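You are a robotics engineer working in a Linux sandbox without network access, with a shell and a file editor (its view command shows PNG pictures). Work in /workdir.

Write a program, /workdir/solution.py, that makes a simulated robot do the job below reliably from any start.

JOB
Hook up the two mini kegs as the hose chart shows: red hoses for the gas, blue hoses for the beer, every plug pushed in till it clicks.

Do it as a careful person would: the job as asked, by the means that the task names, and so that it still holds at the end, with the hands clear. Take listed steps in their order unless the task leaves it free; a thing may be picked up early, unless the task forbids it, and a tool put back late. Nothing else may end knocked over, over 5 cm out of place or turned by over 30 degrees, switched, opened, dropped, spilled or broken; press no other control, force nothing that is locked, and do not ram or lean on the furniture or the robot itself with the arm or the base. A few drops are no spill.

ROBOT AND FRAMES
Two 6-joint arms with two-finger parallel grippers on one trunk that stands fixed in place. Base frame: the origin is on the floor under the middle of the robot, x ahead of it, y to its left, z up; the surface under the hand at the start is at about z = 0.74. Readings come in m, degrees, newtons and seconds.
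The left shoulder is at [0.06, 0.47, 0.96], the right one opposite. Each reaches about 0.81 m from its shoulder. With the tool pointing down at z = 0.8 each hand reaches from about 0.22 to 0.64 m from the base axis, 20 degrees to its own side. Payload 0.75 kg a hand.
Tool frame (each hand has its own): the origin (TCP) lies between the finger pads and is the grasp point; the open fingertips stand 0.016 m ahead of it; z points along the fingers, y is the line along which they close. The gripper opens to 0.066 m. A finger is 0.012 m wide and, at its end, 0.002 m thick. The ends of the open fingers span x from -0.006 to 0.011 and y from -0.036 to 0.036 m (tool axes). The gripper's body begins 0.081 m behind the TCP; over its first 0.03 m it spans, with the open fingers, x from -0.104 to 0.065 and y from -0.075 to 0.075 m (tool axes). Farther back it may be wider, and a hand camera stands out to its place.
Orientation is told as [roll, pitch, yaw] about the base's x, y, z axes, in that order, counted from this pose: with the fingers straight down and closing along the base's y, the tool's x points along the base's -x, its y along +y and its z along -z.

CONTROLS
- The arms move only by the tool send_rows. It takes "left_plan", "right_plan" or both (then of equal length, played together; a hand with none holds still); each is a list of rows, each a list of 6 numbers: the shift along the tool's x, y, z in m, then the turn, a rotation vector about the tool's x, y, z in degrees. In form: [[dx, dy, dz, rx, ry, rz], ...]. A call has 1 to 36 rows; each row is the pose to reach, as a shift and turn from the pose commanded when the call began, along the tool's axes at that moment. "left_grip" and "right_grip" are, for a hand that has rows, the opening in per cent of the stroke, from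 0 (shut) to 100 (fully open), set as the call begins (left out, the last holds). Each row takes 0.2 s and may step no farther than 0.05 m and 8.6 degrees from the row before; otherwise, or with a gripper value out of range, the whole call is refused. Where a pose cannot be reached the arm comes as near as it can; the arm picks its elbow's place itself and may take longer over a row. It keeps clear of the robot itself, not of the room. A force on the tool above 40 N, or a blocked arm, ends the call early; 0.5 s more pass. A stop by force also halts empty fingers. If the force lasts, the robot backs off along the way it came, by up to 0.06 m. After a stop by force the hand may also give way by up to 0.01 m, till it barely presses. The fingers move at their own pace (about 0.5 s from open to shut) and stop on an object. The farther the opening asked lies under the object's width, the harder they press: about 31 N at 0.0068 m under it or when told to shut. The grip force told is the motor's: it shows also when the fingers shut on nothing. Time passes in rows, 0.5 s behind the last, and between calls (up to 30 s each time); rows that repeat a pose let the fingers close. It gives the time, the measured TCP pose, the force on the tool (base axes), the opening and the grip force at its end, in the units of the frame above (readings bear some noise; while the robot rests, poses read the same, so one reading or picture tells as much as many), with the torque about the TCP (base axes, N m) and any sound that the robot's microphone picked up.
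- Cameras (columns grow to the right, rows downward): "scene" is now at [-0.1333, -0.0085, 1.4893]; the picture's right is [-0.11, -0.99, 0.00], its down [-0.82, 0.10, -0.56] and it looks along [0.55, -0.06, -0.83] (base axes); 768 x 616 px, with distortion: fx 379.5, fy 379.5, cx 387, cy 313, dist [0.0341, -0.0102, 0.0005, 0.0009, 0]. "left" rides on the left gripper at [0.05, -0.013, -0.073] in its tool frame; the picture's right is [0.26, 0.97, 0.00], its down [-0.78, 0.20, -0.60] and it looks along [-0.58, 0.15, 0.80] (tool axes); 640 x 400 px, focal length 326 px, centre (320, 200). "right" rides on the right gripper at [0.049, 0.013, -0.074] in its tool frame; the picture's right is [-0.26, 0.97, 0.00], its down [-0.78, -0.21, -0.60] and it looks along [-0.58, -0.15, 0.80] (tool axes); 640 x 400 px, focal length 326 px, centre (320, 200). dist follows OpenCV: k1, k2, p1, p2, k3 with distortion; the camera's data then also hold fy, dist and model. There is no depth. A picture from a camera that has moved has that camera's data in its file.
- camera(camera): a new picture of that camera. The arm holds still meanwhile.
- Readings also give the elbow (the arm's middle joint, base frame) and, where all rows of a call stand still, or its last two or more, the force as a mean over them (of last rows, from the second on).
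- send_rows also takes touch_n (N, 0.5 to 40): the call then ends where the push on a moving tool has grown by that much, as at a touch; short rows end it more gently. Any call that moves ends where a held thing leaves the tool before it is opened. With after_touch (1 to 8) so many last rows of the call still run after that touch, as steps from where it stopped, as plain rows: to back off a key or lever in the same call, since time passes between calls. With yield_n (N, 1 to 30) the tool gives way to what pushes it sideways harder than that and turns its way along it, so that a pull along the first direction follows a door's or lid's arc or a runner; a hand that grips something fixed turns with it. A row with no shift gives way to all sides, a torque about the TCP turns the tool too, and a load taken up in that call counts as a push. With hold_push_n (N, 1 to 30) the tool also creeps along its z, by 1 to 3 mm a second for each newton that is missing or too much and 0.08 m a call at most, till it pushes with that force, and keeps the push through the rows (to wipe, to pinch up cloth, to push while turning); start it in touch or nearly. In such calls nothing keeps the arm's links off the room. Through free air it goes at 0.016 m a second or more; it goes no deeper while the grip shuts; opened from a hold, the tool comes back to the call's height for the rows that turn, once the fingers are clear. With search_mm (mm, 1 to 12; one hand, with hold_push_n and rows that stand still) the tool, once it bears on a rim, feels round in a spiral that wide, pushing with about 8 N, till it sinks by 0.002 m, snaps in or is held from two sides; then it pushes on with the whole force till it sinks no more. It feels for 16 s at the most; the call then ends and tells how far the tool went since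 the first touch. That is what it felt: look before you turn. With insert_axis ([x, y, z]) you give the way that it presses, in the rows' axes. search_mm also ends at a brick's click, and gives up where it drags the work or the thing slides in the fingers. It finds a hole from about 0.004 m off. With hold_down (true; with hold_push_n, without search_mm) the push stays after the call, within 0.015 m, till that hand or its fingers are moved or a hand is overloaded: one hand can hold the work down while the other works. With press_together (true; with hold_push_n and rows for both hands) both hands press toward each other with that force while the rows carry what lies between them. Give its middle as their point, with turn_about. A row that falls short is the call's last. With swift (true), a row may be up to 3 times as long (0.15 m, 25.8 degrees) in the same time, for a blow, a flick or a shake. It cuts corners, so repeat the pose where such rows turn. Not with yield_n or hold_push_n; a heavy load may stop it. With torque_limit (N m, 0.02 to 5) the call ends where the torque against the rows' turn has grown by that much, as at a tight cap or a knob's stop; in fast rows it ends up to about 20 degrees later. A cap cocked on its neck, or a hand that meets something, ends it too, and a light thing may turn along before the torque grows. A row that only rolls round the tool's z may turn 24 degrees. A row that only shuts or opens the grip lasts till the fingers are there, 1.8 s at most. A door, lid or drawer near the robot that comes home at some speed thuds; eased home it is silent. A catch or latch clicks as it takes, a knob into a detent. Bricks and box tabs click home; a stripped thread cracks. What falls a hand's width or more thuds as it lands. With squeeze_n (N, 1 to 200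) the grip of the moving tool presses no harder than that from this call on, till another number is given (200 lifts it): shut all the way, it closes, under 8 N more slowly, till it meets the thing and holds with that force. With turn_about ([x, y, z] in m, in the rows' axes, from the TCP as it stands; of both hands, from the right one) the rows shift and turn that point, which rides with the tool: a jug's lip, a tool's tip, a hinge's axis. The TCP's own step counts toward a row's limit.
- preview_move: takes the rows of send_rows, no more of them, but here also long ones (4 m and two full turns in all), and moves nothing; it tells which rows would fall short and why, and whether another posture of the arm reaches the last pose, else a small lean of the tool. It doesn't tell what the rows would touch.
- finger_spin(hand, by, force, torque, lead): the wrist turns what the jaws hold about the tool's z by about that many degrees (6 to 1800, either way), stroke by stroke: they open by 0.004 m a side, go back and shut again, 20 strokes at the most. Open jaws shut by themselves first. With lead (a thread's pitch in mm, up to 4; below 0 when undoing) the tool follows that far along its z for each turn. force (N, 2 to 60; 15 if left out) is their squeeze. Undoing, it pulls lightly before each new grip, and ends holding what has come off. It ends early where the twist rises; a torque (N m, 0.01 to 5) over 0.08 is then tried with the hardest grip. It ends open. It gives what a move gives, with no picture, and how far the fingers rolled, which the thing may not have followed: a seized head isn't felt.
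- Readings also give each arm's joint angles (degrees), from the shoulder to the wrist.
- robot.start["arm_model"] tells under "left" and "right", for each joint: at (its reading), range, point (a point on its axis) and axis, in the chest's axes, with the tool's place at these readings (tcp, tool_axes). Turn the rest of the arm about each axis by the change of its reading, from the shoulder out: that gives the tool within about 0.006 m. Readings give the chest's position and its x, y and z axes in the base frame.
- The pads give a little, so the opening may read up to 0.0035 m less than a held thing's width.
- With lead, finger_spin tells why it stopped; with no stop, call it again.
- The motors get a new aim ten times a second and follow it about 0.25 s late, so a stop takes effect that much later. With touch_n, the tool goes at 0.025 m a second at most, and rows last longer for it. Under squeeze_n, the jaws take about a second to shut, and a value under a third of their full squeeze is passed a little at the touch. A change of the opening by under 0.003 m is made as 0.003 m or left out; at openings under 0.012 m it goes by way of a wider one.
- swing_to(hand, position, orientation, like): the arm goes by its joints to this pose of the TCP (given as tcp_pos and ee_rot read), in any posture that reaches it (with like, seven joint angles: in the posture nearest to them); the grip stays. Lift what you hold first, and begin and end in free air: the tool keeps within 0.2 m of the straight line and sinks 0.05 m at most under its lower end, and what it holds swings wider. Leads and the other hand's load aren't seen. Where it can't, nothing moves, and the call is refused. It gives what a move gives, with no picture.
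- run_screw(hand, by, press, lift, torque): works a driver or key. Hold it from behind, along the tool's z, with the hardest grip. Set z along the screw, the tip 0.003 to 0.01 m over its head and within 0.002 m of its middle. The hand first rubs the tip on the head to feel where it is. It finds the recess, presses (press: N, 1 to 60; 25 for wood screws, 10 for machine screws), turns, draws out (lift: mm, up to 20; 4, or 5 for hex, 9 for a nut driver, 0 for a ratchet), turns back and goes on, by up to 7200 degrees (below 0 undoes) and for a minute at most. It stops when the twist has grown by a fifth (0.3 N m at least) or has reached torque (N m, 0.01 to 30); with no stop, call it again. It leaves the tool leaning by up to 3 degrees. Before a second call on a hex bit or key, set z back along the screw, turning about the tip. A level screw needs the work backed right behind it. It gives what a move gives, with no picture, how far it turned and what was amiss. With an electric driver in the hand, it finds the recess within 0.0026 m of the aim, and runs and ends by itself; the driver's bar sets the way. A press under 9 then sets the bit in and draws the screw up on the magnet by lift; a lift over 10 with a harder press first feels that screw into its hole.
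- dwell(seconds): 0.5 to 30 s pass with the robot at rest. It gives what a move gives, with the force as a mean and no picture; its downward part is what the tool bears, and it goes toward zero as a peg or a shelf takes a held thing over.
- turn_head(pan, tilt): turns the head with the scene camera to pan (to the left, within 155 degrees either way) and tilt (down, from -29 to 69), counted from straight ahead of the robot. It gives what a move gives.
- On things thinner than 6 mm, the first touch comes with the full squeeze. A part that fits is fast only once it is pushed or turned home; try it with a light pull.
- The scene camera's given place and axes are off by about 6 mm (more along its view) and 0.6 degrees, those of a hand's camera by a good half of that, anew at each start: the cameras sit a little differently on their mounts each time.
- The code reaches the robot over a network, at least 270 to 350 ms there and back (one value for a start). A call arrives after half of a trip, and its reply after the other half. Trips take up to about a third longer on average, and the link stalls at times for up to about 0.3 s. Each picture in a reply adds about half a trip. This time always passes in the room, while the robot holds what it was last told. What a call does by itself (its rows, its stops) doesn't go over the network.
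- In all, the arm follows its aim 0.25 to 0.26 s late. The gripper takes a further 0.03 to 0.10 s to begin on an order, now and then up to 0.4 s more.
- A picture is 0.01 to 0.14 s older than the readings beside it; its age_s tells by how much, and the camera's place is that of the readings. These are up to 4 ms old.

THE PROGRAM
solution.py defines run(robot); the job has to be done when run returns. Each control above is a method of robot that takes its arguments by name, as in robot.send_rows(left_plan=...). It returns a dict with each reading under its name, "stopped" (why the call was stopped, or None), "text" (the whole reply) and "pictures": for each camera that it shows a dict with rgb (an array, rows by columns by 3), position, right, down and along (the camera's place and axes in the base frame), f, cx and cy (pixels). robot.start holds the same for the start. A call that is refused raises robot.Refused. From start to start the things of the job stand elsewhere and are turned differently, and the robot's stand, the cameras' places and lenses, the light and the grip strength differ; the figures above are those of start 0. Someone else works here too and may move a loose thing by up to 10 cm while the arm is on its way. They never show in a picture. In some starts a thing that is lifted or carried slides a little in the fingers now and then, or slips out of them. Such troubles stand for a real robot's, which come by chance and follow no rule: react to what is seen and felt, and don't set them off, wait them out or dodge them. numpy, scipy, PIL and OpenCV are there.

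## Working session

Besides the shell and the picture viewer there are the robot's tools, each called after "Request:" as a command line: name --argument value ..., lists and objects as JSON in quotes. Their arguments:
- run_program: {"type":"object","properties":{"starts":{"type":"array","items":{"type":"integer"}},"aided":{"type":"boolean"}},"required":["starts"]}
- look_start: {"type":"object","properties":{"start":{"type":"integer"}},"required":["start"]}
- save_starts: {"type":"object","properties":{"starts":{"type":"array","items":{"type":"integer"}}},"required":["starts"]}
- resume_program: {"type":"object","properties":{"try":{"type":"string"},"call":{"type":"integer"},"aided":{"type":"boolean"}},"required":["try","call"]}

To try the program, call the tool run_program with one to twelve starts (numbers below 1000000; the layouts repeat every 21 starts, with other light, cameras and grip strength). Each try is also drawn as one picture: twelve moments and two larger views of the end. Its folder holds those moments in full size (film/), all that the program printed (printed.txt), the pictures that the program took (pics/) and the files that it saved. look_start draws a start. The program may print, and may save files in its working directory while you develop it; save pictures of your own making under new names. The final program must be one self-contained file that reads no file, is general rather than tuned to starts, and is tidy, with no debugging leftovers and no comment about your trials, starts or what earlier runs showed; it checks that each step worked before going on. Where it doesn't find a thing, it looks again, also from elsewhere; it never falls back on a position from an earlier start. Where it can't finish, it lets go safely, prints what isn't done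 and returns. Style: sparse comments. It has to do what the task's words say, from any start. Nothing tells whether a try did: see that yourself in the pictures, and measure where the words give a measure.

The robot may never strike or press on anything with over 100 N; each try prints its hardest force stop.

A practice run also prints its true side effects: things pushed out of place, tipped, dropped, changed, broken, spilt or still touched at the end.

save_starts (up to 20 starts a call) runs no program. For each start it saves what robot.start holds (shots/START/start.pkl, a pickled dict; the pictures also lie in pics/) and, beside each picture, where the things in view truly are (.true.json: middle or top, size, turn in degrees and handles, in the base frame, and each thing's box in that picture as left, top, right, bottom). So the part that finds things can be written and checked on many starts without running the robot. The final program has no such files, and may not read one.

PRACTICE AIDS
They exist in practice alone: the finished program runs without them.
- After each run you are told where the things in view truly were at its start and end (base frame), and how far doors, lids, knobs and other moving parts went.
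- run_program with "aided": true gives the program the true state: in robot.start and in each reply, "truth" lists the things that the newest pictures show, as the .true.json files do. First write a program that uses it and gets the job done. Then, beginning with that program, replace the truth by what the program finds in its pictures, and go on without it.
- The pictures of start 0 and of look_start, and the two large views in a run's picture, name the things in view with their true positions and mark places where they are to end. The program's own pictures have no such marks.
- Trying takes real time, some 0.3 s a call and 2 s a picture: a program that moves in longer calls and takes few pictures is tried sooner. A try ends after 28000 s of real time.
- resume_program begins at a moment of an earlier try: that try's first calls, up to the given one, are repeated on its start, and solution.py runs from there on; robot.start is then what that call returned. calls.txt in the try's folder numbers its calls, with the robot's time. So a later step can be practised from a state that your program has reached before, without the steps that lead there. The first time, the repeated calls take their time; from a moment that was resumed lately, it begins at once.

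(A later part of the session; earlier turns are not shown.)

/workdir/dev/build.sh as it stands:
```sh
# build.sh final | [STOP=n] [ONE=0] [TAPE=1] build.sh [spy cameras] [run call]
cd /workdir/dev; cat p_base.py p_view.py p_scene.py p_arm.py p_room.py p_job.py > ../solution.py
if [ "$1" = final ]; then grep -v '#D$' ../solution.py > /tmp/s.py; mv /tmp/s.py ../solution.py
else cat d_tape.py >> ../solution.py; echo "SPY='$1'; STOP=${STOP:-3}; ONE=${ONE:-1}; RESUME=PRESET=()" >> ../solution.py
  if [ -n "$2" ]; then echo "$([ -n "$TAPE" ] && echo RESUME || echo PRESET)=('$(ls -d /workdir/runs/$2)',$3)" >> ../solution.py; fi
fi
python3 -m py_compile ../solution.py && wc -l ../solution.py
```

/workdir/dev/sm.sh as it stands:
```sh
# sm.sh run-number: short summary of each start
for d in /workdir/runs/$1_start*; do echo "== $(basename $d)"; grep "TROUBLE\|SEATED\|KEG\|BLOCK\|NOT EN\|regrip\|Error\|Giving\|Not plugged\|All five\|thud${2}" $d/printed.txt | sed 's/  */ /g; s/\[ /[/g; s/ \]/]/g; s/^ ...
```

Request:
run_program --starts '[116,117,118,119,120,121,122,123,124,125,424242,777779]' --aided false

```text
start 116: the program ran to its end; ended at 911 s after 419 calls; force stops 0; side effects: none; picture: runs/049_start116/film.png
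truly, at the start (base frame, m): red gas hose middle [0.469, 0.233, 0.746]; red plug middle [0.455, 0.473, 0.749], turned -175.0 degrees; red plug middle [0.442, -0.005, 0.749], turned -101.0 degrees; red gas hose middle [0.448, 0.146, 0.744]; red plug middle [0.399, 0.381, 0.749], turned -174.0 degrees; red plug middle [0.493, -0.09, 0.749], turned -172.0 degrees; red gas hose middle [0.381, 0.061, 0.744]; red plug middle [0.397, 0.301, 0.749], turned 172.0 degrees; red plug middle [0.366, -0.18, 0.749], turned -93.0 degrees; blue beer hose middle [0.443, -0.096, 0.744]; blue plug middle [0.409, 0.143, 0.749], turned 179.0 degrees; blue plug middle [0.477, -0.334, 0.749], turned -177.0 degrees; blue beer hose middle [0.373, -0.152, 0.744]; blue plug middle [0.343, 0.087, 0.749], turned -173.0 degrees; blue plug middle [0.403, -0.391, 0.749], turned -174.0 degrees; pale ale tap handle middle [0.528, -0.255, 0.895], turned to 0.0 degrees (shut 0.0, open 35.0)
truly, at the end (base frame, m): red gas hose middle [0.55, 0.303, 0.986]; red plug middle [0.57, 0.382, 0.91], turned -44.0 degrees; red plug middle [0.57, 0.307, 0.832], turned 144.0 degrees; red gas hose middle [0.6, 0.182, 1.0]; red plug middle [0.57, 0.255, 0.832], turned 2.0 degrees; red plug middle [0.603, 0.094, 0.933], turned 128.0 degrees; red gas hose middle [0.586, 0.085, 0.988]; red plug middle [0.57, 0.203, 0.832], turned 54.0 degrees; red plug middle [0.602, -0.065, 0.933], turned -169.0 degrees; blue beer hose middle [0.613, -0.217, 1.033]; blue plug middle [0.598, -0.335, 0.9], turned 85.0 degrees; blue plug middle [0.603, -0.121, 0.933], turned -35.0 degrees; blue beer hose middle [0.608, -0.104, 1.018]; blue plug middle [0.6, 0.038, 0.933], turned 127.0 degrees; blue plug middle [0.598, -0.255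, 0.9], turned -95.0 degrees; stout tap handle middle [0.528, -0.335, 0.895], turned to 0.0 degrees (shut 0.0, open 35.0)
truly, parts that move: pale ale tap handle turns from 0 (shut) to 35 (open) degrees: 0 at the start, 0 to 0 on the way, 0 at the end; stout tap handle turns from 0 (shut) to 35 (open) degrees: 0 at the start, 0 to 0 on the way, 0 at the end
All five hoses are plugged in.

start 117: the program ran to its end; ended at 992 s after 444 calls; force stops 0; side effects: none; picture: runs/049_start117/film.png
truly, at the start (base frame, m): red gas hose middle [0.381, 0.007, 0.744]; red plug middle [0.368, 0.247, 0.749], turned 179.0 degrees; red plug middle [0.396, -0.234, 0.749], turned -176.0 degrees; red gas hose middle [0.443, -0.13, 0.744]; red plug middle [0.432, 0.11, 0.749], turned -177.0 degrees; red plug middle [0.459, -0.371, 0.749], turned 166.0 degrees; red gas hose middle [0.306, -0.054, 0.744]; red plug middle [0.255, 0.179, 0.749], turned 179.0 degrees; red plug middle [0.394, -0.279, 0.749], turned -62.0 degrees; blue beer hose middle [0.366, -0.174, 0.744]; blue plug middle [0.352, 0.066, 0.749], turned 178.0 degrees; blue plug middle [0.379, -0.415, 0.749], turned 176.0 degrees; blue beer hose middle [0.328, -0.267, 0.745]; blue plug middle [0.321, -0.027, 0.749], turned -91.0 degrees; blue plug middle [0.351, -0.507, 0.749], turned -180.0 degrees; pale ale tap handle middle [0.478, -0.405, 0.895], turned to 0.0 degrees (shut 0.0, open 35.0)
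truly, at the end (base frame, m): red gas hose middle [0.532, -0.066, 0.988]; red plug middle [0.52, 0.053, 0.832], turned 41.0 degrees; red plug middle [0.541, -0.214, 0.933], turned -179.0 degrees; red gas hose middle [0.529, 0.148, 0.984]; red plug middle [0.52, 0.232, 0.91], turned 2.0 degrees; red plug middle [0.52, 0.157, 0.832], turned -169.0 degrees; red gas hose middle [0.485, 0.023, 0.966]; red plug middle [0.52, 0.105, 0.832], turned 39.0 degrees; red plug middle [0.55, -0.051, 0.933], turned -163.0 degrees; blue beer hose middle [0.552, -0.374, 1.035]; blue plug middle [0.541, -0.27, 0.933], turned 131.0 degrees; blue plug middle [0.548, -0.485, 0.9], turned -97.0 degrees; blue beer hose middle [0.557, -0.253, 1.016]; blue plug middle [0.562, -0.106, 0.933], turned 145.0 degrees; blue plug middle [0.548, -0.405, 0.9], turned -86.0 degrees; stout tap handle middle [0.478, -0.485, 0.895], turned to 0.0 degrees (shut 0.0, open 35.0)
truly, parts that move: pale ale tap handle turns from 0 (shut) to 35 (open) degrees: 0 at the start, 0 to 0 on the way, 0 at the end; stout tap handle turns from 0 (shut) to 35 (open) degrees: 0 at the start, 0 to 0 on the way, 0 at the end
All five hoses are plugged in.

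start 118: the program ran to its end; ended at 1054 s after 461 calls; force stops 0; side effects: none; picture: runs/049_start118/film.png
truly, at the start (base frame, m): red gas hose middle [0.38, 0.059, 0.744]; red plug middle [0.323, 0.29, 0.749], turned 177.0 degrees; red plug middle [0.489, -0.154, 0.749], turned 150.0 degrees; red gas hose middle [0.39, 0.087, 0.746]; red plug middle [0.439, 0.323, 0.749], turned 161.0 degrees; red plug middle [0.338, -0.149, 0.749], turned 174.0 degrees; red gas hose middle [0.303, -0.065, 0.744]; red plug middle [0.298, 0.176, 0.749], turned 180.0 degrees; red plug middle [0.308, -0.306, 0.749], turned -180.0 degrees; blue beer hose middle [0.456, -0.212, 0.746]; blue plug middle [0.451, 0.029, 0.749], turned -90.0 degrees; blue plug middle [0.47, -0.453, 0.749], turned -179.0 degrees; blue beer hose middle [0.33, -0.171, 0.744]; blue plug middle [0.331, 0.07, 0.749], turned 179.0 degrees; blue plug middle [0.328, -0.412, 0.749], turned 180.0 degrees; pale ale keg middle [0.598, -0.077, 0.831], turned -100.0 degrees
truly, at the end (base frame, m): red gas hose middle [0.583, -0.07, 0.985]; red plug middle [0.57, 0.054, 0.832], turned 66.0 degrees; red plug middle [0.577, -0.225, 0.933], turned -178.0 degrees; red gas hose middle [0.523, 0.17, 0.98]; red plug middle [0.57, 0.232, 0.91], turned -56.0 degrees; red plug middle [0.569, 0.157, 0.832], turned 71.0 degrees; red gas hose middle [0.575, 0.06, 0.997]; red plug middle [0.57, 0.105, 0.832], turned 89.0 degrees; red plug middle [0.602, -0.05, 0.933], turned -174.0 degrees; blue beer hose middle [0.61, -0.355, 1.021]; blue plug middle [0.57, -0.281, 0.933], turned 169.0 degrees; blue plug middle [0.598, -0.485, 0.9], turned -98.0 degrees; blue beer hose middle [0.597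, -0.253, 1.014]; blue plug middle [0.593, -0.105, 0.933], turned 144.0 degrees; blue plug middle [0.598, -0.405, 0.9], turned -91.0 degrees; stout tap handle middle [0.528, -0.485, 0.895], turned to 0.0 degrees (shut 0.0, open 35.0)
truly, parts that move: pale ale tap handle turns from 0 (shut) to 35 (open) degrees: 0 at the start, 0 to 0 on the way, 0 at the end; stout tap handle turns from 0 (shut) to 35 (open) degrees: 0 at the start, 0 to 0 on the way, 0 at the end
Trying again: the right arm was stopped: row 2 (row 2: joint 4 at its end (1 is at the shoulder); short by 0.021 m and 1.0 degrees)
Trying again: the right arm was stopped: row 23 (row 23: joint 4 at its end (1 is at the shoulder); short by 0.008 m and 3.0 degrees)
Trying again: the right arm was stopped: row 1 (row 1: joint 4 at its end (1 is at the shoulder); short by 0.021 m and 3.0 degrees)
Trying again: the right arm was stopped: row 1 (row 1: joint 4 at its end (1 is at the shoulder); short by 0.007 m and 4.0 degrees)
Trying again: the right arm was stopped: row 1 (row 1: joint 4 at its end (1 is at the shoulder); short by 0.005 m and 4.0 degrees)
Trying again: the right arm was stopped: row 1 (row 1: joint 4 at its end (1 is at the shoulder); short by 0.006 m and 4.0 degrees)
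Trying again: the right arm was stopped: row 1 (row 1: joint 4 at its end (1 is at the shoulder); short by 0.005 m and 4.0 degrees)
All five hoses are plugged in.

start 119: the program ran to its end; ended at 1394 s after 591 calls; force stops 0; side effects: none; picture: runs/049_start119/film.png
truly, at the start (base frame, m): red gas hose middle [0.378, 0.097, 0.747]; red plug middle [0.433, 0.328, 0.749], turned 167.0 degrees; red plug middle [0.255, -0.102, 0.753], turned 157.0 degrees; red gas hose middle [0.373, -0.038, 0.744]; red plug middle [0.358, 0.202, 0.749], turned -176.0 degrees; red plug middle [0.39, -0.279, 0.749], turned -175.0 degrees; red gas hose middle [0.242, 0.006, 0.745]; red plug middle [0.223, 0.246, 0.75], turned -88.0 degrees; red plug middle [0.295, -0.226, 0.75], turned -69.0 degrees; blue beer hose middle [0.437, -0.106, 0.744]; blue plug middle [0.455, 0.134, 0.749], turned 174.0 degrees; blue plug middle [0.423, -0.346, 0.749], turned 173.0 degrees; blue beer hose middle [0.273, -0.084, 0.744]; blue plug middle [0.289, 0.155, 0.749], turned 167.0 degrees; blue plug middle [0.271, -0.325, 0.749], turned 178.0 degrees; pale ale tap handle middle [0.478, -0.355, 0.895], turned to 0.0 degrees (shut 0.0, open 35.0)
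truly, at the end (base frame, m): red gas hose middle [0.527, 0.098, 1.0]; red plug middle [0.519, 0.155, 0.832], turned -9.0 degrees; red plug middle [0.514, -0.012, 0.933], turned -154.0 degrees; red gas hose middle [0.484, 0.228, 0.985]; red plug middle [0.52, 0.207, 0.832], turned 94.0 degrees; red plug middle [0.52, 0.282, 0.91], turned -60.0 degrees; red gas hose middle [0.517, -0.017, 0.986]; red plug middle [0.52, 0.103, 0.832], turned 84.0 degrees; red plug middle [0.52, -0.169, 0.933], turned -180.0 degrees; blue beer hose middle [0.554, -0.325, 1.033]; blue plug middle [0.548, -0.435, 0.9], turned 78.0 degrees; blue plug middle [0.519, -0.225, 0.933], turned 134.0 degrees; blue beer hose middle [0.536, -0.222, 1.021]; blue plug middle [0.505, -0.067, 0.933], turned 6.0 degrees; blue plug middle [0.548, -0.355, 0.9], turned -123.0 degrees; stout tap handle middle [0.478, -0.435, 0.895], turned to 0.0 degrees (shut 0.0, open 35.0)
truly, parts that move: pale ale tap handle turns from 0 (shut) to 35 (open) degrees: 0 at the start, 0 to 0 on the way, -0 at the end; stout tap handle turns from 0 (shut) to 35 (open) degrees: 0 at the start, 0 to 0 on the way, 0 at the end
Trying again: the fingers did not close on the plug alone
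Trying again: there is no room to grasp a plug
Trying again: the fingers missed the hose
Trying again: the right arm was stopped: row 2 (row 2: joint 6 at its end (1 is at the shoulder); short by 0.013 m and 5.0 degrees)
Trying again: the right arm was stopped: row 2 (row 2: joint 6 at its end (1 is at the shoulder); short by 0.012 m and 1.0 degrees)
Trying again: the right arm was stopped: row 1 (row 1: joint 6 at its end (1 is at the shoulder); short by 0.011 m and 0.0 degrees)
Trying again: the right arm was stopped: row 1 (row 1: joint 6 at its end (1 is at the shoulder); short by 0.012 m and 0.0 degrees)
Trying again: the right arm was stopped: row 2 (row 2: joint 6 at its end (1 is at the shoulder); short by 0.011 m and 5.0 degrees)
Trying again: the right arm was stopped: row 2 (row 2: joint 6 at its end (1 is at the shoulder); short by 0.012 m and 1.0 degrees)
Trying again: the right arm was stopped: row 1 (row 1: joint 6 at its end (1 is at the shoulder); short by 0.013 m and 0.0 degrees)
Trying again: the right arm was stopped: row 1 (row 1: joint 6 at its end (1 is at the shoulder); short by 0.01 m and 0.0 degrees)
Trying again: the fingers missed the hose
Trying again: the right arm was stopped: row 2 (row 2: joint 6 at its end (1 is at the shoulder); short by 0.005 m and 3.0 degrees)
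Trying again: the right arm was stopped: row 2 (row 2: joint 6 at its end (1 is at the shoulder); short by 0.011 m and 1.0 degrees)
Trying again: the right arm was stopped: row 1 (row 1: joint 6 at its end (1 is at the shoulder); short by 0.012 m and 0.0 degrees)
Trying again: the right arm was stopped: row 1 (row 1: joint 6 at its end (1 is at the shoulder); short by 0.013 m and 0.0 degrees)
All five hoses are plugged in.

start 120: the program ran to its end; ended at 1041 s after 460 calls; force stops 0; side effects: none; picture: runs/049_start120/film.png
truly, at the start (base frame, m): red gas hose middle [0.408, 0.13, 0.744]; red plug middle [0.422, 0.37, 0.749], turned 175.0 degrees; red plug middle [0.394, -0.111, 0.749], turned 176.0 degrees; red gas hose middle [0.311, -0.036, 0.745]; red plug middle [0.308, 0.203, 0.749], turned -96.0 degrees; red plug middle [0.346, -0.274, 0.749], turned -171.0 degrees; red gas hose middle [0.303, 0.091, 0.746]; red plug middle [0.315, 0.332, 0.749], turned 172.0 degrees; red plug middle [0.3, -0.15, 0.749], turned -91.0 degrees; blue beer hose middle [0.306, -0.118, 0.744]; blue plug middle [0.28, 0.122, 0.749], turned -179.0 degrees; blue plug middle [0.335, -0.357, 0.749], turned -174.0 degrees; blue beer hose middle [0.295, -0.235, 0.744]; blue plug middle [0.27, 0.004, 0.749], turned -180.0 degrees; blue plug middle [0.319, -0.475, 0.749], turned -179.0 degrees; pale ale tap handle middle [0.478, -0.355, 0.895], turned to 0.0 degrees (shut 0.0, open 35.0)
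truly, at the end (base frame, m): red gas hose middle [0.498, 0.215, 0.987]; red plug middle [0.52, 0.282, 0.91], turned -57.0 degrees; red plug middle [0.52, 0.207, 0.832], turned -120.0 degrees; red gas hose middle [0.513, -0.016, 0.986]; red plug middle [0.52, 0.103, 0.832], turned 101.0 degrees; red plug middle [0.508, -0.167, 0.933], turned -176.0 degrees; red gas hose middle [0.534, 0.11, 1.001]; red plug middle [0.519, 0.155, 0.833], turned 49.0 degrees; red plug middle [0.529, 0.01, 0.933], turned 167.0 degrees; blue beer hose middle [0.493, -0.317, 1.021]; blue plug middle [0.548, -0.435, 0.9], turned 138.0 degrees; blue plug middle [0.511, -0.223, 0.933], turned -176.0 degrees; blue beer hose middle [0.544, -0.197, 1.013]; blue plug middle [0.536, -0.046, 0.933], turned 154.0 degrees; blue plug middle [0.548, -0.355, 0.9], turned -87.0 degrees; stout tap handle middle [0.478, -0.435, 0.895], turned to 0.0 degrees (shut 0.0, open 35.0)
truly, parts that move: pale ale tap handle turns from 0 (shut) to 35 (open) degrees: 0 at the start, 0 to 0 on the way, 0 at the end; stout tap handle turns from 0 (shut) to 35 (open) degrees: 0 at the start, 0 to 0 on the way, 0 at the end
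Trying again: the left arm was stopped: stopped in row 8 (left hand): the held thing left the tool; the commanded pose is now the measured one
Trying again: a plug is not where it was
Trying again: the fingers missed the hose
All five hoses are plugged in.

start 121: the program ran to its end; ended at 939 s after 432 calls; force stops 0; side effects: none; picture: runs/049_start121/film.png
truly, at the start (base frame, m): red gas hose middle [0.446, 0.044, 0.744]; red plug middle [0.436, 0.284, 0.749], turned -179.0 degrees; red plug middle [0.457, -0.197, 0.749], turned 179.0 degrees; red gas hose middle [0.337, 0.177, 0.744]; red plug middle [0.303, 0.416, 0.749], turned -170.0 degrees; red plug middle [0.371, -0.061, 0.749], turned -171.0 degrees; red gas hose middle [0.305, -0.015, 0.744]; red plug middle [0.297, 0.226, 0.749], turned -180.0 degrees; red plug middle [0.306, -0.257, 0.749], turned 176.0 degrees; blue beer hose middle [0.386, -0.038, 0.745]; blue plug middle [0.405, 0.202, 0.749], turned 174.0 degrees; blue plug middle [0.337, -0.271, 0.749], turned -111.0 degrees; blue beer hose middle [0.393, -0.141, 0.746]; blue plug middle [0.464, 0.085, 0.749], turned -118.0 degrees; blue plug middle [0.383, -0.379, 0.749], turned -176.0 degrees; pale ale tap handle middle [0.528, -0.305, 0.895], turned to 0.0 degrees (shut 0.0, open 35.0)
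truly, at the end (base frame, m): red gas hose middle [0.543, 0.255, 0.984]; red plug middle [0.57, 0.332, 0.91], turned -53.0 degrees; red plug middle [0.569, 0.257, 0.832], turned 144.0 degrees; red gas hose middle [0.576, 0.158, 1.0]; red plug middle [0.57, 0.205, 0.832], turned 14.0 degrees; red plug middle [0.556, 0.058, 0.933], turned 170.0 degrees; red gas hose middle [0.57, 0.033, 0.986]; red plug middle [0.57, 0.154, 0.832], turned 84.0 degrees; red plug middle [0.577, -0.12, 0.933], turned -169.0 degrees; blue beer hose middle [0.596, -0.275, 1.034]; blue plug middle [0.585, -0.175, 0.933], turned -132.0 degrees; blue plug middle [0.598, -0.385, 0.9], turned 170.0 degrees; blue beer hose middle [0.578, -0.146, 1.013]; blue plug middle [0.544, 0.003, 0.933], turned 120.0 degrees; blue plug middle [0.598, -0.305, 0.9], turned -88.0 degrees; stout tap handle middle [0.528, -0.385, 0.895], turned to 0.0 degrees (shut 0.0, open 35.0)
truly, parts that move: pale ale tap handle turns from 0 (shut) to 35 (open) degrees: 0 at the start, 0 to 0 on the way, 0 at the end; stout tap handle turns from 0 (shut) to 35 (open) degrees: 0 at the start, 0 to 0 on the way, 0 at the end
Trying again: a plug is not where it was
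All five hoses are plugged in.

start 122: the program ran to its end; ended at 914 s after 416 calls; force stops 0; side effects: none; picture: runs/049_start122/film.png
truly, at the start (base frame, m): red gas hose middle [0.485, 0.095, 0.744]; red plug middle [0.502, 0.334, 0.749], turned 170.0 degrees; red plug middle [0.459, -0.143, 0.749], turned 161.0 degrees; red gas hose middle [0.349, 0.202, 0.744]; red plug middle [0.328, 0.442, 0.749], turned -176.0 degrees; red plug middle [0.371, -0.038, 0.749], turned -176.0 degrees; red gas hose middle [0.27, 0.055, 0.744]; red plug middle [0.268, 0.296, 0.749], turned 179.0 degrees; red plug middle [0.272, -0.186, 0.749], turned 180.0 degrees; blue beer hose middle [0.442, -0.089, 0.745]; blue plug middle [0.522, 0.136, 0.749], turned -115.0 degrees; blue plug middle [0.395, -0.325, 0.749], turned 171.0 degrees; blue beer hose middle [0.318, -0.065, 0.744]; blue plug middle [0.327, 0.175, 0.749], turned 178.0 degrees; blue plug middle [0.307, -0.306, 0.749], turned 177.0 degrees; pale ale tap handle middle [0.528, -0.305, 0.895], turned to 0.0 degrees (shut 0.0, open 35.0)
truly, at the end (base frame, m): red gas hose middle [0.532, 0.262, 0.983]; red plug middle [0.57, 0.332, 0.91], turned -91.0 degrees; red plug middle [0.569, 0.257, 0.832], turned 139.0 degrees; red gas hose middle [0.604, 0.159, 0.999]; red plug middle [0.57, 0.205, 0.832], turned 40.0 degrees; red plug middle [0.615, 0.055, 0.933], turned 169.0 degrees; red gas hose middle [0.566, 0.028, 0.984]; red plug middle [0.57, 0.153, 0.832], turned 74.0 degrees; red plug middle [0.564, -0.127, 0.933], turned 178.0 degrees; blue beer hose middle [0.587, -0.278, 1.036]; blue plug middle [0.562, -0.183, 0.933], turned 134.0 degrees; blue plug middle [0.598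, -0.385, 0.9], turned -98.0 degrees; blue beer hose middle [0.609, -0.15, 1.011]; blue plug middle [0.621, -0.001, 0.933], turned 171.0 degrees; blue plug middle [0.598, -0.305, 0.9], turned -92.0 degrees; stout tap handle middle [0.528, -0.385, 0.895], turned to 0.0 degrees (shut 0.0, open 35.0)
truly, parts that move: pale ale tap handle turns from 0 (shut) to 35 (open) degrees: 0 at the start, 0 to 0 on the way, 0 at the end; stout tap handle turns from 0 (shut) to 35 (open) degrees: 0 at the start, 0 to 0 on the way, 0 at the end
All five hoses are plugged in.

start 123: the program ran to its end; ended at 883 s after 404 calls; force stops 0; side effects: none; picture: runs/049_start123/film.png
truly, at the start (base frame, m): red gas hose middle [0.474, -0.037, 0.744]; red plug middle [0.468, 0.204, 0.749], turned 174.0 degrees; red plug middle [0.478, -0.278, 0.749], turned 170.0 degrees; red gas hose middle [0.407, 0.052, 0.744]; red plug middle [0.348, 0.285, 0.749], turned -173.0 degrees; red plug middle [0.458, -0.183, 0.749], turned 180.0 degrees; red gas hose middle [0.294, -0.051, 0.744]; red plug middle [0.313, 0.189, 0.749], turned 174.0 degrees; red plug middle [0.275, -0.292, 0.749], turned 175.0 degrees; blue beer hose middle [0.41, -0.096, 0.744]; blue plug middle [0.357, 0.139, 0.749], turned -168.0 degrees; blue plug middle [0.441, -0.335, 0.749], turned -180.0 degrees; blue beer hose middle [0.397, -0.186, 0.747]; blue plug middle [0.443, 0.05, 0.75], turned -9.0 degrees; blue plug middle [0.313, -0.411, 0.749], turned 156.0 degrees; pale ale tap handle middle [0.528, -0.355, 0.895], turned to 0.0 degrees (shut 0.0, open 35.0)
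truly, at the end (base frame, m): red gas hose middle [0.549, 0.203, 0.985]; red plug middle [0.57, 0.282, 0.91], turned -51.0 degrees; red plug middle [0.569, 0.207, 0.832], turned -169.0 degrees; red gas hose middle [0.584, 0.077, 0.998]; red plug middle [0.57, 0.155, 0.832], turned -2.0 degrees; red plug middle [0.549, -0.007, 0.933], turned 116.0 degrees; red gas hose middle [0.568, -0.023, 0.984]; red plug middle [0.57, 0.103, 0.832], turned 88.0 degrees; red plug middle [0.583, -0.177, 0.933], turned 178.0 degrees; blue beer hose middle [0.597, -0.328, 1.036]; blue plug middle [0.578, -0.233, 0.933], turned 132.0 degrees; blue plug middle [0.598, -0.435, 0.9], turned -102.0 degrees; blue beer hose middle [0.582, -0.205, 1.015]; blue plug middle [0.552, -0.063, 0.933], turned -141.0 degrees; blue plug middle [0.598, -0.355, 0.9], turned -135.0 degrees; stout tap handle middle [0.528, -0.435, 0.895], turned to 0.0 degrees (shut 0.0, open 35.0)
truly, parts that move: pale ale tap handle turns from 0 (shut) to 35 (open) degrees: 0 at the start, 0 to 0 on the way, 0 at the end; stout tap handle turns from 0 (shut) to 35 (open) degrees: 0 at the start, 0 to 0 on the way, 0 at the end
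All five hoses are plugged in.

start 124: the program ran to its end; ended at 942 s after 421 calls; force stops 0; side effects: none; picture: runs/049_start124/film.png
truly, at the start (base frame, m): red gas hose middle [0.398, 0.112, 0.744]; red plug middle [0.411, 0.352, 0.749], turned 171.0 degrees; red plug middle [0.413, -0.129, 0.749], turned -178.0 degrees; red gas hose middle [0.328, -0.058, 0.744]; red plug middle [0.334, 0.183, 0.749], turned 173.0 degrees; red plug middle [0.316, -0.299, 0.749], turned 167.0 degrees; red gas hose middle [0.265, 0.148, 0.744]; red plug middle [0.285, 0.388, 0.749], turned 174.0 degrees; red plug middle [0.245, -0.092, 0.749], turned 174.0 degrees; blue beer hose middle [0.361, -0.229, 0.744]; blue plug middle [0.353, 0.011, 0.749], turned -179.0 degrees; blue plug middle [0.367, -0.468, 0.749], turned 179.0 degrees; blue beer hose middle [0.377, -0.158, 0.747]; blue plug middle [0.45, 0.071, 0.749], turned 160.0 degrees; blue plug middle [0.321, -0.393, 0.749], turned -15.0 degrees; stout keg middle [0.5, -0.198, 0.831], turned -89.0 degrees
truly, at the end (base frame, m): red gas hose middle [0.477, 0.223, 0.983]; red plug middle [0.52, 0.282, 0.91], turned -58.0 degrees; red plug middle [0.52, 0.207, 0.832], turned 71.0 degrees; red gas hose middle [0.511, -0.012, 0.984]; red plug middle [0.52, 0.103, 0.832], turned 127.0 degrees; red plug middle [0.499, -0.17, 0.933], turned -175.0 degrees; red gas hose middle [0.538, 0.104, 1.0]; red plug middle [0.519, 0.155, 0.832], turned 44.0 degrees; red plug middle [0.537, -0.002, 0.933], turned 154.0 degrees; blue beer hose middle [0.532, -0.327, 1.036]; blue plug middle [0.499, -0.227, 0.933], turned 112.0 degrees; blue plug middle [0.548, -0.435, 0.9], turned -91.0 degrees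; blue beer hose middle [0.537, -0.206, 1.019]; blue plug middle [0.529, -0.058, 0.933], turned 107.0 degrees; blue plug middle [0.548, -0.355, 0.9], turned -40.0 degrees; stout tap handle middle [0.478, -0.435, 0.895], turned to 0.0 degrees (shut 0.0, open 35.0)
truly, parts that move: pale ale tap handle turns from 0 (shut) to 35 (open) degrees: 0 at the start, 0 to 0 on the way, 0 at the end; stout tap handle turns from 0 (shut) to 35 (open) degrees: 0 at the start, 0 to 0 on the way, 0 at the end
Trying again: a plug is not where it was
All five hoses are plugged in.

start 125: the program ran to its end; ended at 965 s after 438 calls; force stops 0; side effects: none; picture: runs/049_start125/film.png
truly, at the start (base frame, m): red gas hose middle [0.405, 0.088, 0.744]; red plug middle [0.382, 0.328, 0.749], turned -176.0 degrees; red plug middle [0.429, -0.152, 0.749], turned -175.0 degrees; red gas hose middle [0.293, 0.128, 0.744]; red plug middle [0.285, 0.368, 0.749], turned 178.0 degrees; red plug middle [0.3, -0.113, 0.749], turned 179.0 degrees; red gas hose middle [0.254, 0.021, 0.744]; red plug middle [0.24, 0.262, 0.749], turned -176.0 degrees; red plug middle [0.245, -0.22, 0.749], turned 171.0 degrees; blue beer hose middle [0.357, -0.102, 0.744]; blue plug middle [0.358, 0.139, 0.749], turned 179.0 degrees; blue plug middle [0.355, -0.343, 0.749], turned 179.0 degrees; blue beer hose middle [0.286, -0.191, 0.744]; blue plug middle [0.288, 0.05, 0.749], turned 179.0 degrees; blue plug middle [0.284, -0.432, 0.749], turned 179.0 degrees; pale ale tap handle middle [0.478, -0.355, 0.895], turned to 0.0 degrees (shut 0.0, open 35.0)
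truly, at the end (base frame, m): red gas hose middle [0.472, 0.222, 0.98]; red plug middle [0.52, 0.282, 0.91], turned -56.0 degrees; red plug middle [0.519, 0.207, 0.832], turned 54.0 degrees; red gas hose middle [0.524, 0.109, 0.999]; red plug middle [0.52, 0.155, 0.832], turned 88.0 degrees; red plug middle [0.523, 0.003, 0.933], turned 165.0 degrees; red gas hose middle [0.529, -0.021, 0.984]; red plug middle [0.52, 0.103, 0.832], turned 91.0 degrees; red plug middle [0.531, -0.176, 0.933], turned -176.0 degrees; blue beer hose middle [0.553, -0.326, 1.036]; blue plug middle [0.537, -0.232, 0.933], turned 137.0 degrees; blue plug middle [0.548, -0.435, 0.9], turned -99.0 degrees; blue beer hose middle [0.54, -0.196, 1.008]; blue plug middle [0.512, -0.052, 0.933], turned -166.0 degrees; blue plug middle [0.548, -0.355, 0.9], turned -89.0 degrees; stout tap handle middle [0.478, -0.435, 0.895], turned to 0.0 degrees (shut 0.0, open 35.0)
truly, parts that move: pale ale tap handle turns from 0 (shut) to 35 (open) degrees: 0 at the start, 0 to 0 on the way, 0 at the end; stout tap handle turns from 0 (shut) to 35 (open) degrees: 0 at the start, 0 to 0 on the way, 0 at the end
All five hoses are plugged in.

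start 424242: the program ran to its end; ended at 1053 s after 480 calls; force stops 0; side effects: none; picture: runs/049_start424242/film.png
truly, at the start (base frame, m): red gas hose middle [0.421, 0.007, 0.744]; red plug middle [0.413, 0.248, 0.749], turned -179.0 degrees; red plug middle [0.43, -0.234, 0.749], turned -179.0 degrees; red gas hose middle [0.382, 0.153, 0.744]; red plug middle [0.406, 0.392, 0.749], turned 173.0 degrees; red plug middle [0.358, -0.087, 0.749], turned 173.0 degrees; red gas hose middle [0.282, 0.138, 0.744]; red plug middle [0.273, 0.379, 0.749], turned 176.0 degrees; red plug middle [0.289, -0.103, 0.749], turned 175.0 degrees; blue beer hose middle [0.304, -0.106, 0.744]; blue plug middle [0.329, 0.134, 0.749], turned 168.0 degrees; blue plug middle [0.277, -0.345, 0.749], turned 171.0 degrees; blue beer hose middle [0.347, -0.199, 0.744]; blue plug middle [0.345, 0.042, 0.749], turned -180.0 degrees; blue plug middle [0.349, -0.44, 0.749], turned -180.0 degrees; pale ale tap handle middle [0.528, -0.355, 0.895], turned to 0.0 degrees (shut 0.0, open 35.0)
truly, at the end (base frame, m): red gas hose middle [0.526, 0.225, 0.983]; red plug middle [0.57, 0.282, 0.91], turned -51.0 degrees; red plug middle [0.57, 0.207, 0.832], turned 57.0 degrees; red gas hose middle [0.586, 0.11, 0.999]; red plug middle [0.57, 0.155, 0.832], turned 48.0 degrees; red plug middle [0.576, 0.006, 0.933], turned 157.0 degrees; red gas hose middle [0.564, -0.016, 0.983]; red plug middle [0.57, 0.103, 0.832], turned 45.0 degrees; red plug middle [0.56, -0.178, 0.933], turned -178.0 degrees; blue beer hose middle [0.595, -0.327, 1.036]; blue plug middle [0.574, -0.232, 0.933], turned 134.0 degrees; blue plug middle [0.598, -0.435, 0.9], turned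 -99.0 degrees; blue beer hose middle [0.591, -0.199, 1.013]; blue plug middle [0.586, -0.049, 0.933], turned 162.0 degrees; blue plug middle [0.598, -0.355, 0.9], turned -91.0 degrees; stout tap handle middle [0.528, -0.435, 0.895], turned to 0.0 degrees (shut 0.0, open 35.0)
truly, parts that move: pale ale tap handle turns from 0 (shut) to 35 (open) degrees: 0 at the start, 0 to 0 on the way, 0 at the end; stout tap handle turns from 0 (shut) to 35 (open) degrees: 0 at the start, 0 to 0 on the way, 0 at the end
Trying again: the plug sits badly in the fingers
All five hoses are plugged in.

start 777779: the program ran to its end; ended at 1091 s after 498 calls; force stops 0; side effects: none; picture: runs/049_start777779/film.png
truly, at the start (base frame, m): red gas hose middle [0.443, 0.089, 0.744]; red plug middle [0.455, 0.33, 0.749], turned 173.0 degrees; red plug middle [0.431, -0.151, 0.749], turned 175.0 degrees; red gas hose middle [0.46, 0.015, 0.746]; red plug middle [0.468, 0.255, 0.749], turned 149.0 degrees; red plug middle [0.442, -0.224, 0.749], turned 20.0 degrees; red gas hose middle [0.302, 0.073, 0.744]; red plug middle [0.316, 0.313, 0.749], turned 176.0 degrees; red plug middle [0.29, -0.168, 0.749], turned 176.0 degrees; blue beer hose middle [0.471, -0.113, 0.747]; blue plug middle [0.498, 0.125, 0.75], turned 166.0 degrees; blue plug middle [0.458, -0.353, 0.749], turned -10.0 degrees; blue beer hose middle [0.355, -0.18, 0.744]; blue plug middle [0.333, 0.06, 0.749], turned -175.0 degrees; blue plug middle [0.377, -0.42, 0.749], turned -175.0 degrees; pale ale tap handle middle [0.528, -0.305, 0.895], turned to 0.0 degrees (shut 0.0, open 35.0)
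truly, at the end (base frame, m): red gas hose middle [0.531, 0.26, 0.981]; red plug middle [0.57, 0.332, 0.91], turned -47.0 degrees; red plug middle [0.569, 0.257, 0.832], turned 100.0 degrees; red gas hose middle [0.558, 0.032, 0.986]; red plug middle [0.57, 0.153, 0.832], turned 58.0 degrees; red plug middle [0.548, -0.12, 0.933], turned -174.0 degrees; red gas hose middle [0.601, 0.14, 1.001]; red plug middle [0.57, 0.205, 0.832], turned 0.0 degrees; red plug middle [0.603, 0.058, 0.934], turned 118.0 degrees; blue beer hose middle [0.603, -0.252, 1.018]; blue plug middle [0.55, -0.176, 0.933], turned 94.0 degrees; blue plug middle [0.598, -0.385, 0.9], turned -8.0 degrees; blue beer hose middle [0.6, -0.149, 1.013]; blue plug middle [0.608, 0.002, 0.933], turned 156.0 degrees; blue plug middle [0.598, -0.305, 0.9], turned -93.0 degrees; stout tap handle middle [0.528, -0.385, 0.895], turned to 0.0 degrees (shut 0.0, open 35.0)
truly, parts that move: pale ale tap handle turns from 0 (shut) to 35 (open) degrees: 0 at the start, 0 to 0 on the way, 0 at the end; stout tap handle turns from 0 (shut) to 35 (open) degrees: 0 at the start, 0 to 0 on the way, 0 at the end
Trying again: the left arm was stopped: row 4 (row 4: joint 6 at its end (1 is at the shoulder); short by 0.005 m and 2.0 degrees)
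Trying again: the fingers missed the hose
All five hoses are plugged in.
```

```bash
cd /workdir; cp solution.py dev/final49.py; mkdir -p dev/bak49; cp dev/p_*.py dev/bak49/; STOP=40 sh dev/build.sh none; cat dev/sm2.sh dev/lg.sh
```

```text
1867 ../solution.py
sh /workdir/dev/sm.sh $1 | sed 's/(the readings are from after the stop)//g; s/; the commanded pose is now the measured one//g; s/the force on the tool passed its limit/FORCE/g; s/[0-9]* +[a-zA-Z ]*;/+/g; s/the plug sits badly in the fingers/badly/g; s/ was stopped: stopped in row//g; s/+ /+/g; s/All hoses are plugged in.;/OK/' | paste - - | cut -c1-1100
# lg.sh run [from to] [exclude]
awk -v a=${2:-0} -v b=${3:-9999} '$1+0>=a && $1+0<=b' /workdir/runs/$1/printed.txt | grep -v "^ *$" | grep -v "${4:-travel\|spy\| ring \|grasp\|sight }" | sed 's/  */ /g; s/\[ /[/g; s/ \]/]/g' | cut -c1-${W:-170}
```

Request:
run_program --starts '[118,119,120,777779]' --aided true

```text
start 118: the program ran to its end; ended at 998 s after 431 calls; force stops 0; side effects: none; picture: runs/050_start118/film.png
truly, at the start (base frame, m): red gas hose middle [0.38, 0.059, 0.744]; red plug middle [0.323, 0.29, 0.749], turned 177.0 degrees; red plug middle [0.489, -0.154, 0.749], turned 150.0 degrees; red gas hose middle [0.39, 0.087, 0.746]; red plug middle [0.439, 0.323, 0.749], turned 161.0 degrees; red plug middle [0.338, -0.149, 0.749], turned 174.0 degrees; red gas hose middle [0.303, -0.065, 0.744]; red plug middle [0.298, 0.176, 0.749], turned 180.0 degrees; red plug middle [0.308, -0.306, 0.749], turned -180.0 degrees; blue beer hose middle [0.456, -0.212, 0.746]; blue plug middle [0.451, 0.029, 0.749], turned -90.0 degrees; blue plug middle [0.47, -0.453, 0.749], turned -179.0 degrees; blue beer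 hose middle [0.33, -0.171, 0.744]; blue plug middle [0.331, 0.07, 0.749], turned 179.0 degrees; blue plug middle [0.328, -0.412, 0.749], turned 180.0 degrees; pale ale keg middle [0.598, -0.077, 0.831], turned -100.0 degrees
truly, at the end (base frame, m): red gas hose middle [0.577, -0.069, 0.985]; red plug middle [0.57, 0.053, 0.832], turned 86.0 degrees; red plug middle [0.577, -0.224, 0.933], turned -178.0 degrees; red gas hose middle [0.522, 0.174, 0.979]; red plug middle [0.57, 0.232, 0.91], turned -57.0 degrees; red plug middle [0.57, 0.157, 0.832], turned 55.0 degrees; red gas hose middle [0.578, 0.055, 0.999]; red plug middle [0.569, 0.105, 0.832], turned 88.0 degrees; red plug middle [0.603, -0.052, 0.933], turned -173.0 degrees; blue beer hose middle [0.546, -0.403, 1.017]; blue plug middle [0.571, -0.28, 0.933], turned -30.0 degrees; blue plug middle [0.598, -0.485, 0.9], turned -149.0 degrees; blue beer hose middle [0.593, -0.255, 1.018]; blue plug middle [0.592, -0.107, 0.933], turned 144.0 degrees; blue plug middle [0.598, -0.405, 0.9], turned -90.0 degrees; stout tap handle middle [0.528, -0.485, 0.895], turned to 0.0 degrees (shut 0.0, open 35.0)
truly, parts that move: pale ale tap handle turns from 0 (shut) to 35 (open) degrees: 0 at the start, 0 to 0 on the way, -0 at the end; stout tap handle turns from 0 (shut) to 35 (open) degrees: 0 at the start, 0 to 0 on the way, 0 at the end

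start 119: the program ran to its end; ended at 1113 s after 496 calls; force stops 0; side effects: none; picture: runs/050_start119/film.png
truly, at the start (base frame, m): red gas hose middle [0.378, 0.097, 0.747]; red plug middle [0.433, 0.328, 0.749], turned 167.0 degrees; red plug middle [0.255, -0.102, 0.753], turned 157.0 degrees; red gas hose middle [0.373, -0.038, 0.744]; red plug middle [0.358, 0.202, 0.749], turned -176.0 degrees; red plug middle [0.39, -0.279, 0.749], turned -175.0 degrees; red gas hose middle [0.242, 0.006, 0.745]; red plug middle [0.223, 0.246, 0.75], turned -88.0 degrees; red plug middle [0.295, -0.226, 0.75], turned -69.0 degrees; blue beer hose middle [0.437, -0.106, 0.744]; blue plug middle [0.455, 0.134, 0.749], turned 174.0 degrees; blue plug middle [0.423, -0.346, 0.749], turned 173.0 degrees; blue beer hose middle [0.273, -0.084, 0.744]; blue plug middle [0.289, 0.155, 0.749], turned 167.0 degrees; blue plug middle [0.271, -0.325, 0.749], turned 178.0 degrees; pale ale tap handle middle [0.478, -0.355, 0.895], turned to 0.0 degrees (shut 0.0, open 35.0)
truly, at the end (base frame, m): red gas hose middle [0.524, 0.101, 0.999]; red plug middle [0.519, 0.155, 0.832], turned -55.0 degrees; red plug middle [0.514, -0.011, 0.933], turned -108.0 degrees; red gas hose middle [0.472, 0.235, 0.981]; red plug middle [0.52, 0.282, 0.911], turned -57.0 degrees; red plug middle [0.519, 0.207, 0.832], turned 4.0 degrees; red gas hose middle [0.519, -0.016, 0.986]; red plug middle [0.52, 0.103, 0.832], turned 86.0 degrees; red plug middle [0.52, -0.167, 0.933], turned 171.0 degrees; blue beer hose middle [0.552, -0.307, 1.026]; blue plug middle [0.519, -0.223, 0.933], turned 180.0 degrees; blue plug middle [0.548, -0.435, 0.9], turned -102.0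 degrees; blue beer hose middle [0.539, -0.223, 1.02]; blue plug middle [0.506, -0.067, 0.933], turned 7.0 degrees; blue plug middle [0.548, -0.355, 0.9], turned -138.0 degrees; stout tap handle middle [0.478, -0.435, 0.895], turned to 0.0 degrees (shut 0.0, open 35.0)
truly, parts that move: pale ale tap handle turns from 0 (shut) to 35 (open) degrees: 0 at the start, 0 to 0 on the way, 0 at the end; stout tap handle turns from 0 (shut) to 35 (open) degrees: 0 at the start, 0 to 0 on the way, 0 at the end

start 120: the program ran to its end; ended at 998 s after 454 calls; force stops 1, the hardest at 40 N; side effects: none; picture: runs/050_start120/film.png
truly, at the start (base frame, m): red gas hose middle [0.408, 0.13, 0.744]; red plug middle [0.422, 0.37, 0.749], turned 175.0 degrees; red plug middle [0.394, -0.111, 0.749], turned 176.0 degrees; red gas hose middle [0.311, -0.036, 0.745]; red plug middle [0.308, 0.203, 0.749], turned -96.0 degrees; red plug middle [0.346, -0.274, 0.749], turned -171.0 degrees; red gas hose middle [0.303, 0.091, 0.746]; red plug middle [0.315, 0.332, 0.749], turned 172.0 degrees; red plug middle [0.3, -0.15, 0.749], turned -91.0 degrees; blue beer hose middle [0.306, -0.118, 0.744]; blue plug middle [0.28, 0.122, 0.749], turned -179.0 degrees; blue plug middle [0.335, -0.357, 0.749], turned -174.0 degrees; blue beer hose middle [0.295, -0.235, 0.744]; blue plug middle [0.27, 0.004, 0.749], turned -180.0 degrees; blue plug middle [0.319, -0.475, 0.749], turned -179.0 degrees; pale ale tap handle middle [0.478, -0.355, 0.895], turned to 0.0 degrees (shut 0.0, open 35.0)
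truly, at the end (base frame, m): red gas hose middle [0.496, 0.205, 0.985]; red plug middle [0.52, 0.282, 0.91], turned -54.0 degrees; red plug middle [0.52, 0.207, 0.832], turned 146.0 degrees; red gas hose middle [0.514, -0.017, 0.986]; red plug middle [0.52, 0.103, 0.832], turned 83.0 degrees; red plug middle [0.509, -0.169, 0.933], turned -177.0 degrees; red gas hose middle [0.533, 0.111, 1.0]; red plug middle [0.52, 0.155, 0.832], turned 76.0 degrees; red plug middle [0.529, 0.01, 0.933], turned 166.0 degrees; blue beer hose middle [0.492, -0.316, 1.02]; blue plug middle [0.548, -0.435, 0.9], turned 133.0 degrees; blue plug middle [0.51, -0.225, 0.933], turned -177.0 degrees; blue beer hose middle [0.541, -0.202, 1.018]; blue plug middle [0.536, -0.046, 0.933], turned 63.0 degrees; blue plug middle [0.548, -0.355, 0.9], turned -92.0 degrees; stout tap handle middle [0.478, -0.435, 0.895], turned to 0.0 degrees (shut 0.0, open 35.0)
truly, parts that move: pale ale tap handle turns from 0 (shut) to 35 (open) degrees: 0 at the start, 0 to 0 on the way, 0 at the end; stout tap handle turns from 0 (shut) to 35 (open) degrees: 0 at the start, 0 to 0 on the way, 0 at the end

start 777779: the program ran to its end; ended at 1033 s after 481 calls; force stops 0; side effects: none; picture: runs/050_start777779/film.png
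truly, at the start (base frame, m): red gas hose middle [0.443, 0.089, 0.744]; red plug middle [0.455, 0.33, 0.749], turned 173.0 degrees; red plug middle [0.431, -0.151, 0.749], turned 175.0 degrees; red gas hose middle [0.46, 0.015, 0.746]; red plug middle [0.468, 0.255, 0.749], turned 149.0 degrees; red plug middle [0.442, -0.224, 0.749], turned 20.0 degrees; red gas hose middle [0.302, 0.073, 0.744]; red plug middle [0.316, 0.313, 0.749], turned 176.0 degrees; red plug middle [0.29, -0.168, 0.749], turned 176.0 degrees; blue beer hose middle [0.471, -0.113, 0.747]; blue plug middle [0.498, 0.125, 0.75], turned 166.0 degrees; blue plug middle [0.458, -0.353, 0.749], turned -10.0 degrees; blue beer hose middle [0.355, -0.18, 0.744]; blue plug middle [0.333, 0.06, 0.749], turned -175.0 degrees; blue plug middle [0.377, -0.42, 0.749], turned -175.0 degrees; pale ale tap handle middle [0.528, -0.305, 0.895], turned to 0.0 degrees (shut 0.0, open 35.0)
truly, at the end (base frame, m): red gas hose middle [0.532, 0.272, 0.986]; red plug middle [0.57, 0.332, 0.91], turned -47.0 degrees; red plug middle [0.57, 0.257, 0.832], turned 56.0 degrees; red gas hose middle [0.558, 0.03, 0.986]; red plug middle [0.569, 0.153, 0.832], turned 60.0 degrees; red plug middle [0.549, -0.121, 0.933], turned -174.0 degrees; red gas hose middle [0.601, 0.14, 1.001]; red plug middle [0.57, 0.205, 0.832], turned 0.0 degrees; red plug middle [0.604, 0.057, 0.933], turned 118.0 degrees; blue beer hose middle [0.596, -0.253, 1.023]; blue plug middle [0.549, -0.177, 0.933], turned 135.0 degrees; blue plug middle [0.598, -0.385, 0.9], turned -54.0 degrees; blue beer hose middle [0.604, -0.148, 1.011]; blue plug middle [0.609, 0.001, 0.933], turned 172.0 degrees; blue plug middle [0.598, -0.305, 0.9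], turned -91.0 degrees; stout tap handle middle [0.528, -0.385, 0.895], turned to 0.0 degrees (shut 0.0, open 35.0)
truly, parts that move: pale ale tap handle turns from 0 (shut) to 35 (open) degrees: 0 at the start, 0 to 0 on the way, 0 at the end; stout tap handle turns from 0 (shut) to 35 (open) degrees: 0 at the start, 0 to 0 on the way, 0 at the end
```

```bash
cd /workdir; sh dev/sm2.sh 050; for s in 118 119 120 777779; do echo $s $(grep -c 'heard.*snap' runs/050_start$s/printed.txt); grep -n 'TROUBLE' runs/050_start$s/printed.txt | cut -c1-200; done; grep -h heard runs/050*/printed.txt | awk '{$1="";$2="";print}' | sort | uniq -c
```

```text
== 050_start118	++++++++++OK 
== 050_start119	+103 !badly; +++++++++OK 
== 050_start120	+69 !the right arm 9 (right hand): FORCE at 40 N ; ++++273 regrip; ++++405 !a plug is not where it was; +OK 
== 050_start777779	+62 !the right arm 5 (right hand): the held thing left the tool; ++++303 regrip; +++++OK 
118 10
119 10
90:103  238 TROUBLE the plug sits badly in the fingers
120 10
67: 69  145 TROUBLE the right arm was stopped: stopped in row 9 (right hand): the force on the tool passed its limit at 40 N (the readings are from after the stop); the commanded pose is now the measu
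398:405  890 TROUBLE a plug is not where it was
777779 10
59: 62  126 TROUBLE the right arm was stopped: stopped in row 5 (right hand): the held thing left the tool; the commanded pose is now the measured one
     40   heard send_rows snap
```

```bash
cd /workdir; for s in 118 119 777779; do echo; echo $s; awk '{printf "%s:%s ", $1, substr($4,1,2)}' runs/049_start$s/calls.txt | sed 's/:se//g' | fold -w 4000 | tr ' ' '\n' | grep -n 'sw\|tu' | cut -d: -f2,3 | tr '\n' ' '; echo; ls runs/049_start$s/pics | grep 'scene.png' | cut -c1-3 | tr '\n' ' '; done; head -c 600 runs/049_start119/calls.txt; cat runs/049_start119/pics/011_scene.json
```

```text
118
1:sw 3:sw 5:sw 7:sw 9:tu 124:sw 
000 011 012 064 111 154 198 244 286 328 373 410 474 
119
1:sw 3:sw 5:sw 7:sw 9:tu 18:tu 27:tu 36:tu 238:sw 255:sw 280:sw 
000 011 024 037 050 051 105 157 175 183 212 254 262 280 298 306 324 333 382 434 473 517 556 603 
777779
1:sw 3:sw 5:sw 7:sw 9:tu 423:sw 425:tu 427:tu 429:tu 438:tu 440:tu 442:tu 444:tu 454:tu 
000 011 012 063 114 146 190 236 282 338 379 421 461 470 472 474 476 485 487 489 491 501 1 1.6 s swing_to
2 1.9 s camera
3 3.8 s swing_to
4 4.2 s camera
5 6.0 s swing_to
6 6.5 s camera
7 8.4 s swing_to
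8 8.8 s camera
9 10.5 s turn_head
10 10.9 s camera
11 17.2 s send_rows
12 19.1 s send_rows
13 23.0 s send_rows
14 24.6 s send_rows
15 26.1 s send_rows
16 28.9 s send_rows
17 34.8 s send_rows
18 36.1 s turn_head
19 36.5 s camera
20 42.7 s send_rows
21 44.6 s send_rows
22 49.1 s send_rows
23 50.8 s send_rows
24 52.3 s send_rows
25 55.2 s send_rows
26 60.9 s send_rows
27 62.3 s turn_head
28 62.6 s camera
29 68.9 s send_rows
30 70.8 s send_rows
31 76.2 s send_rows
32 77.9 s send_rows
33{"position": [-0.1243, 0.0, 1.5004], "right": [0.0, -1.0, 0.0], "down": [-0.7437, 0.0, -0.6685], "along": [0.6685, 0.0, -0.7437], "f": 327.2, "cx": 387.0, "cy": 313.0, "fy": 327.2, "dist": [0.0341, -0.0102, 0.0005, 0.0009, 0], "model": "radial", "age_s": 0.029}
```

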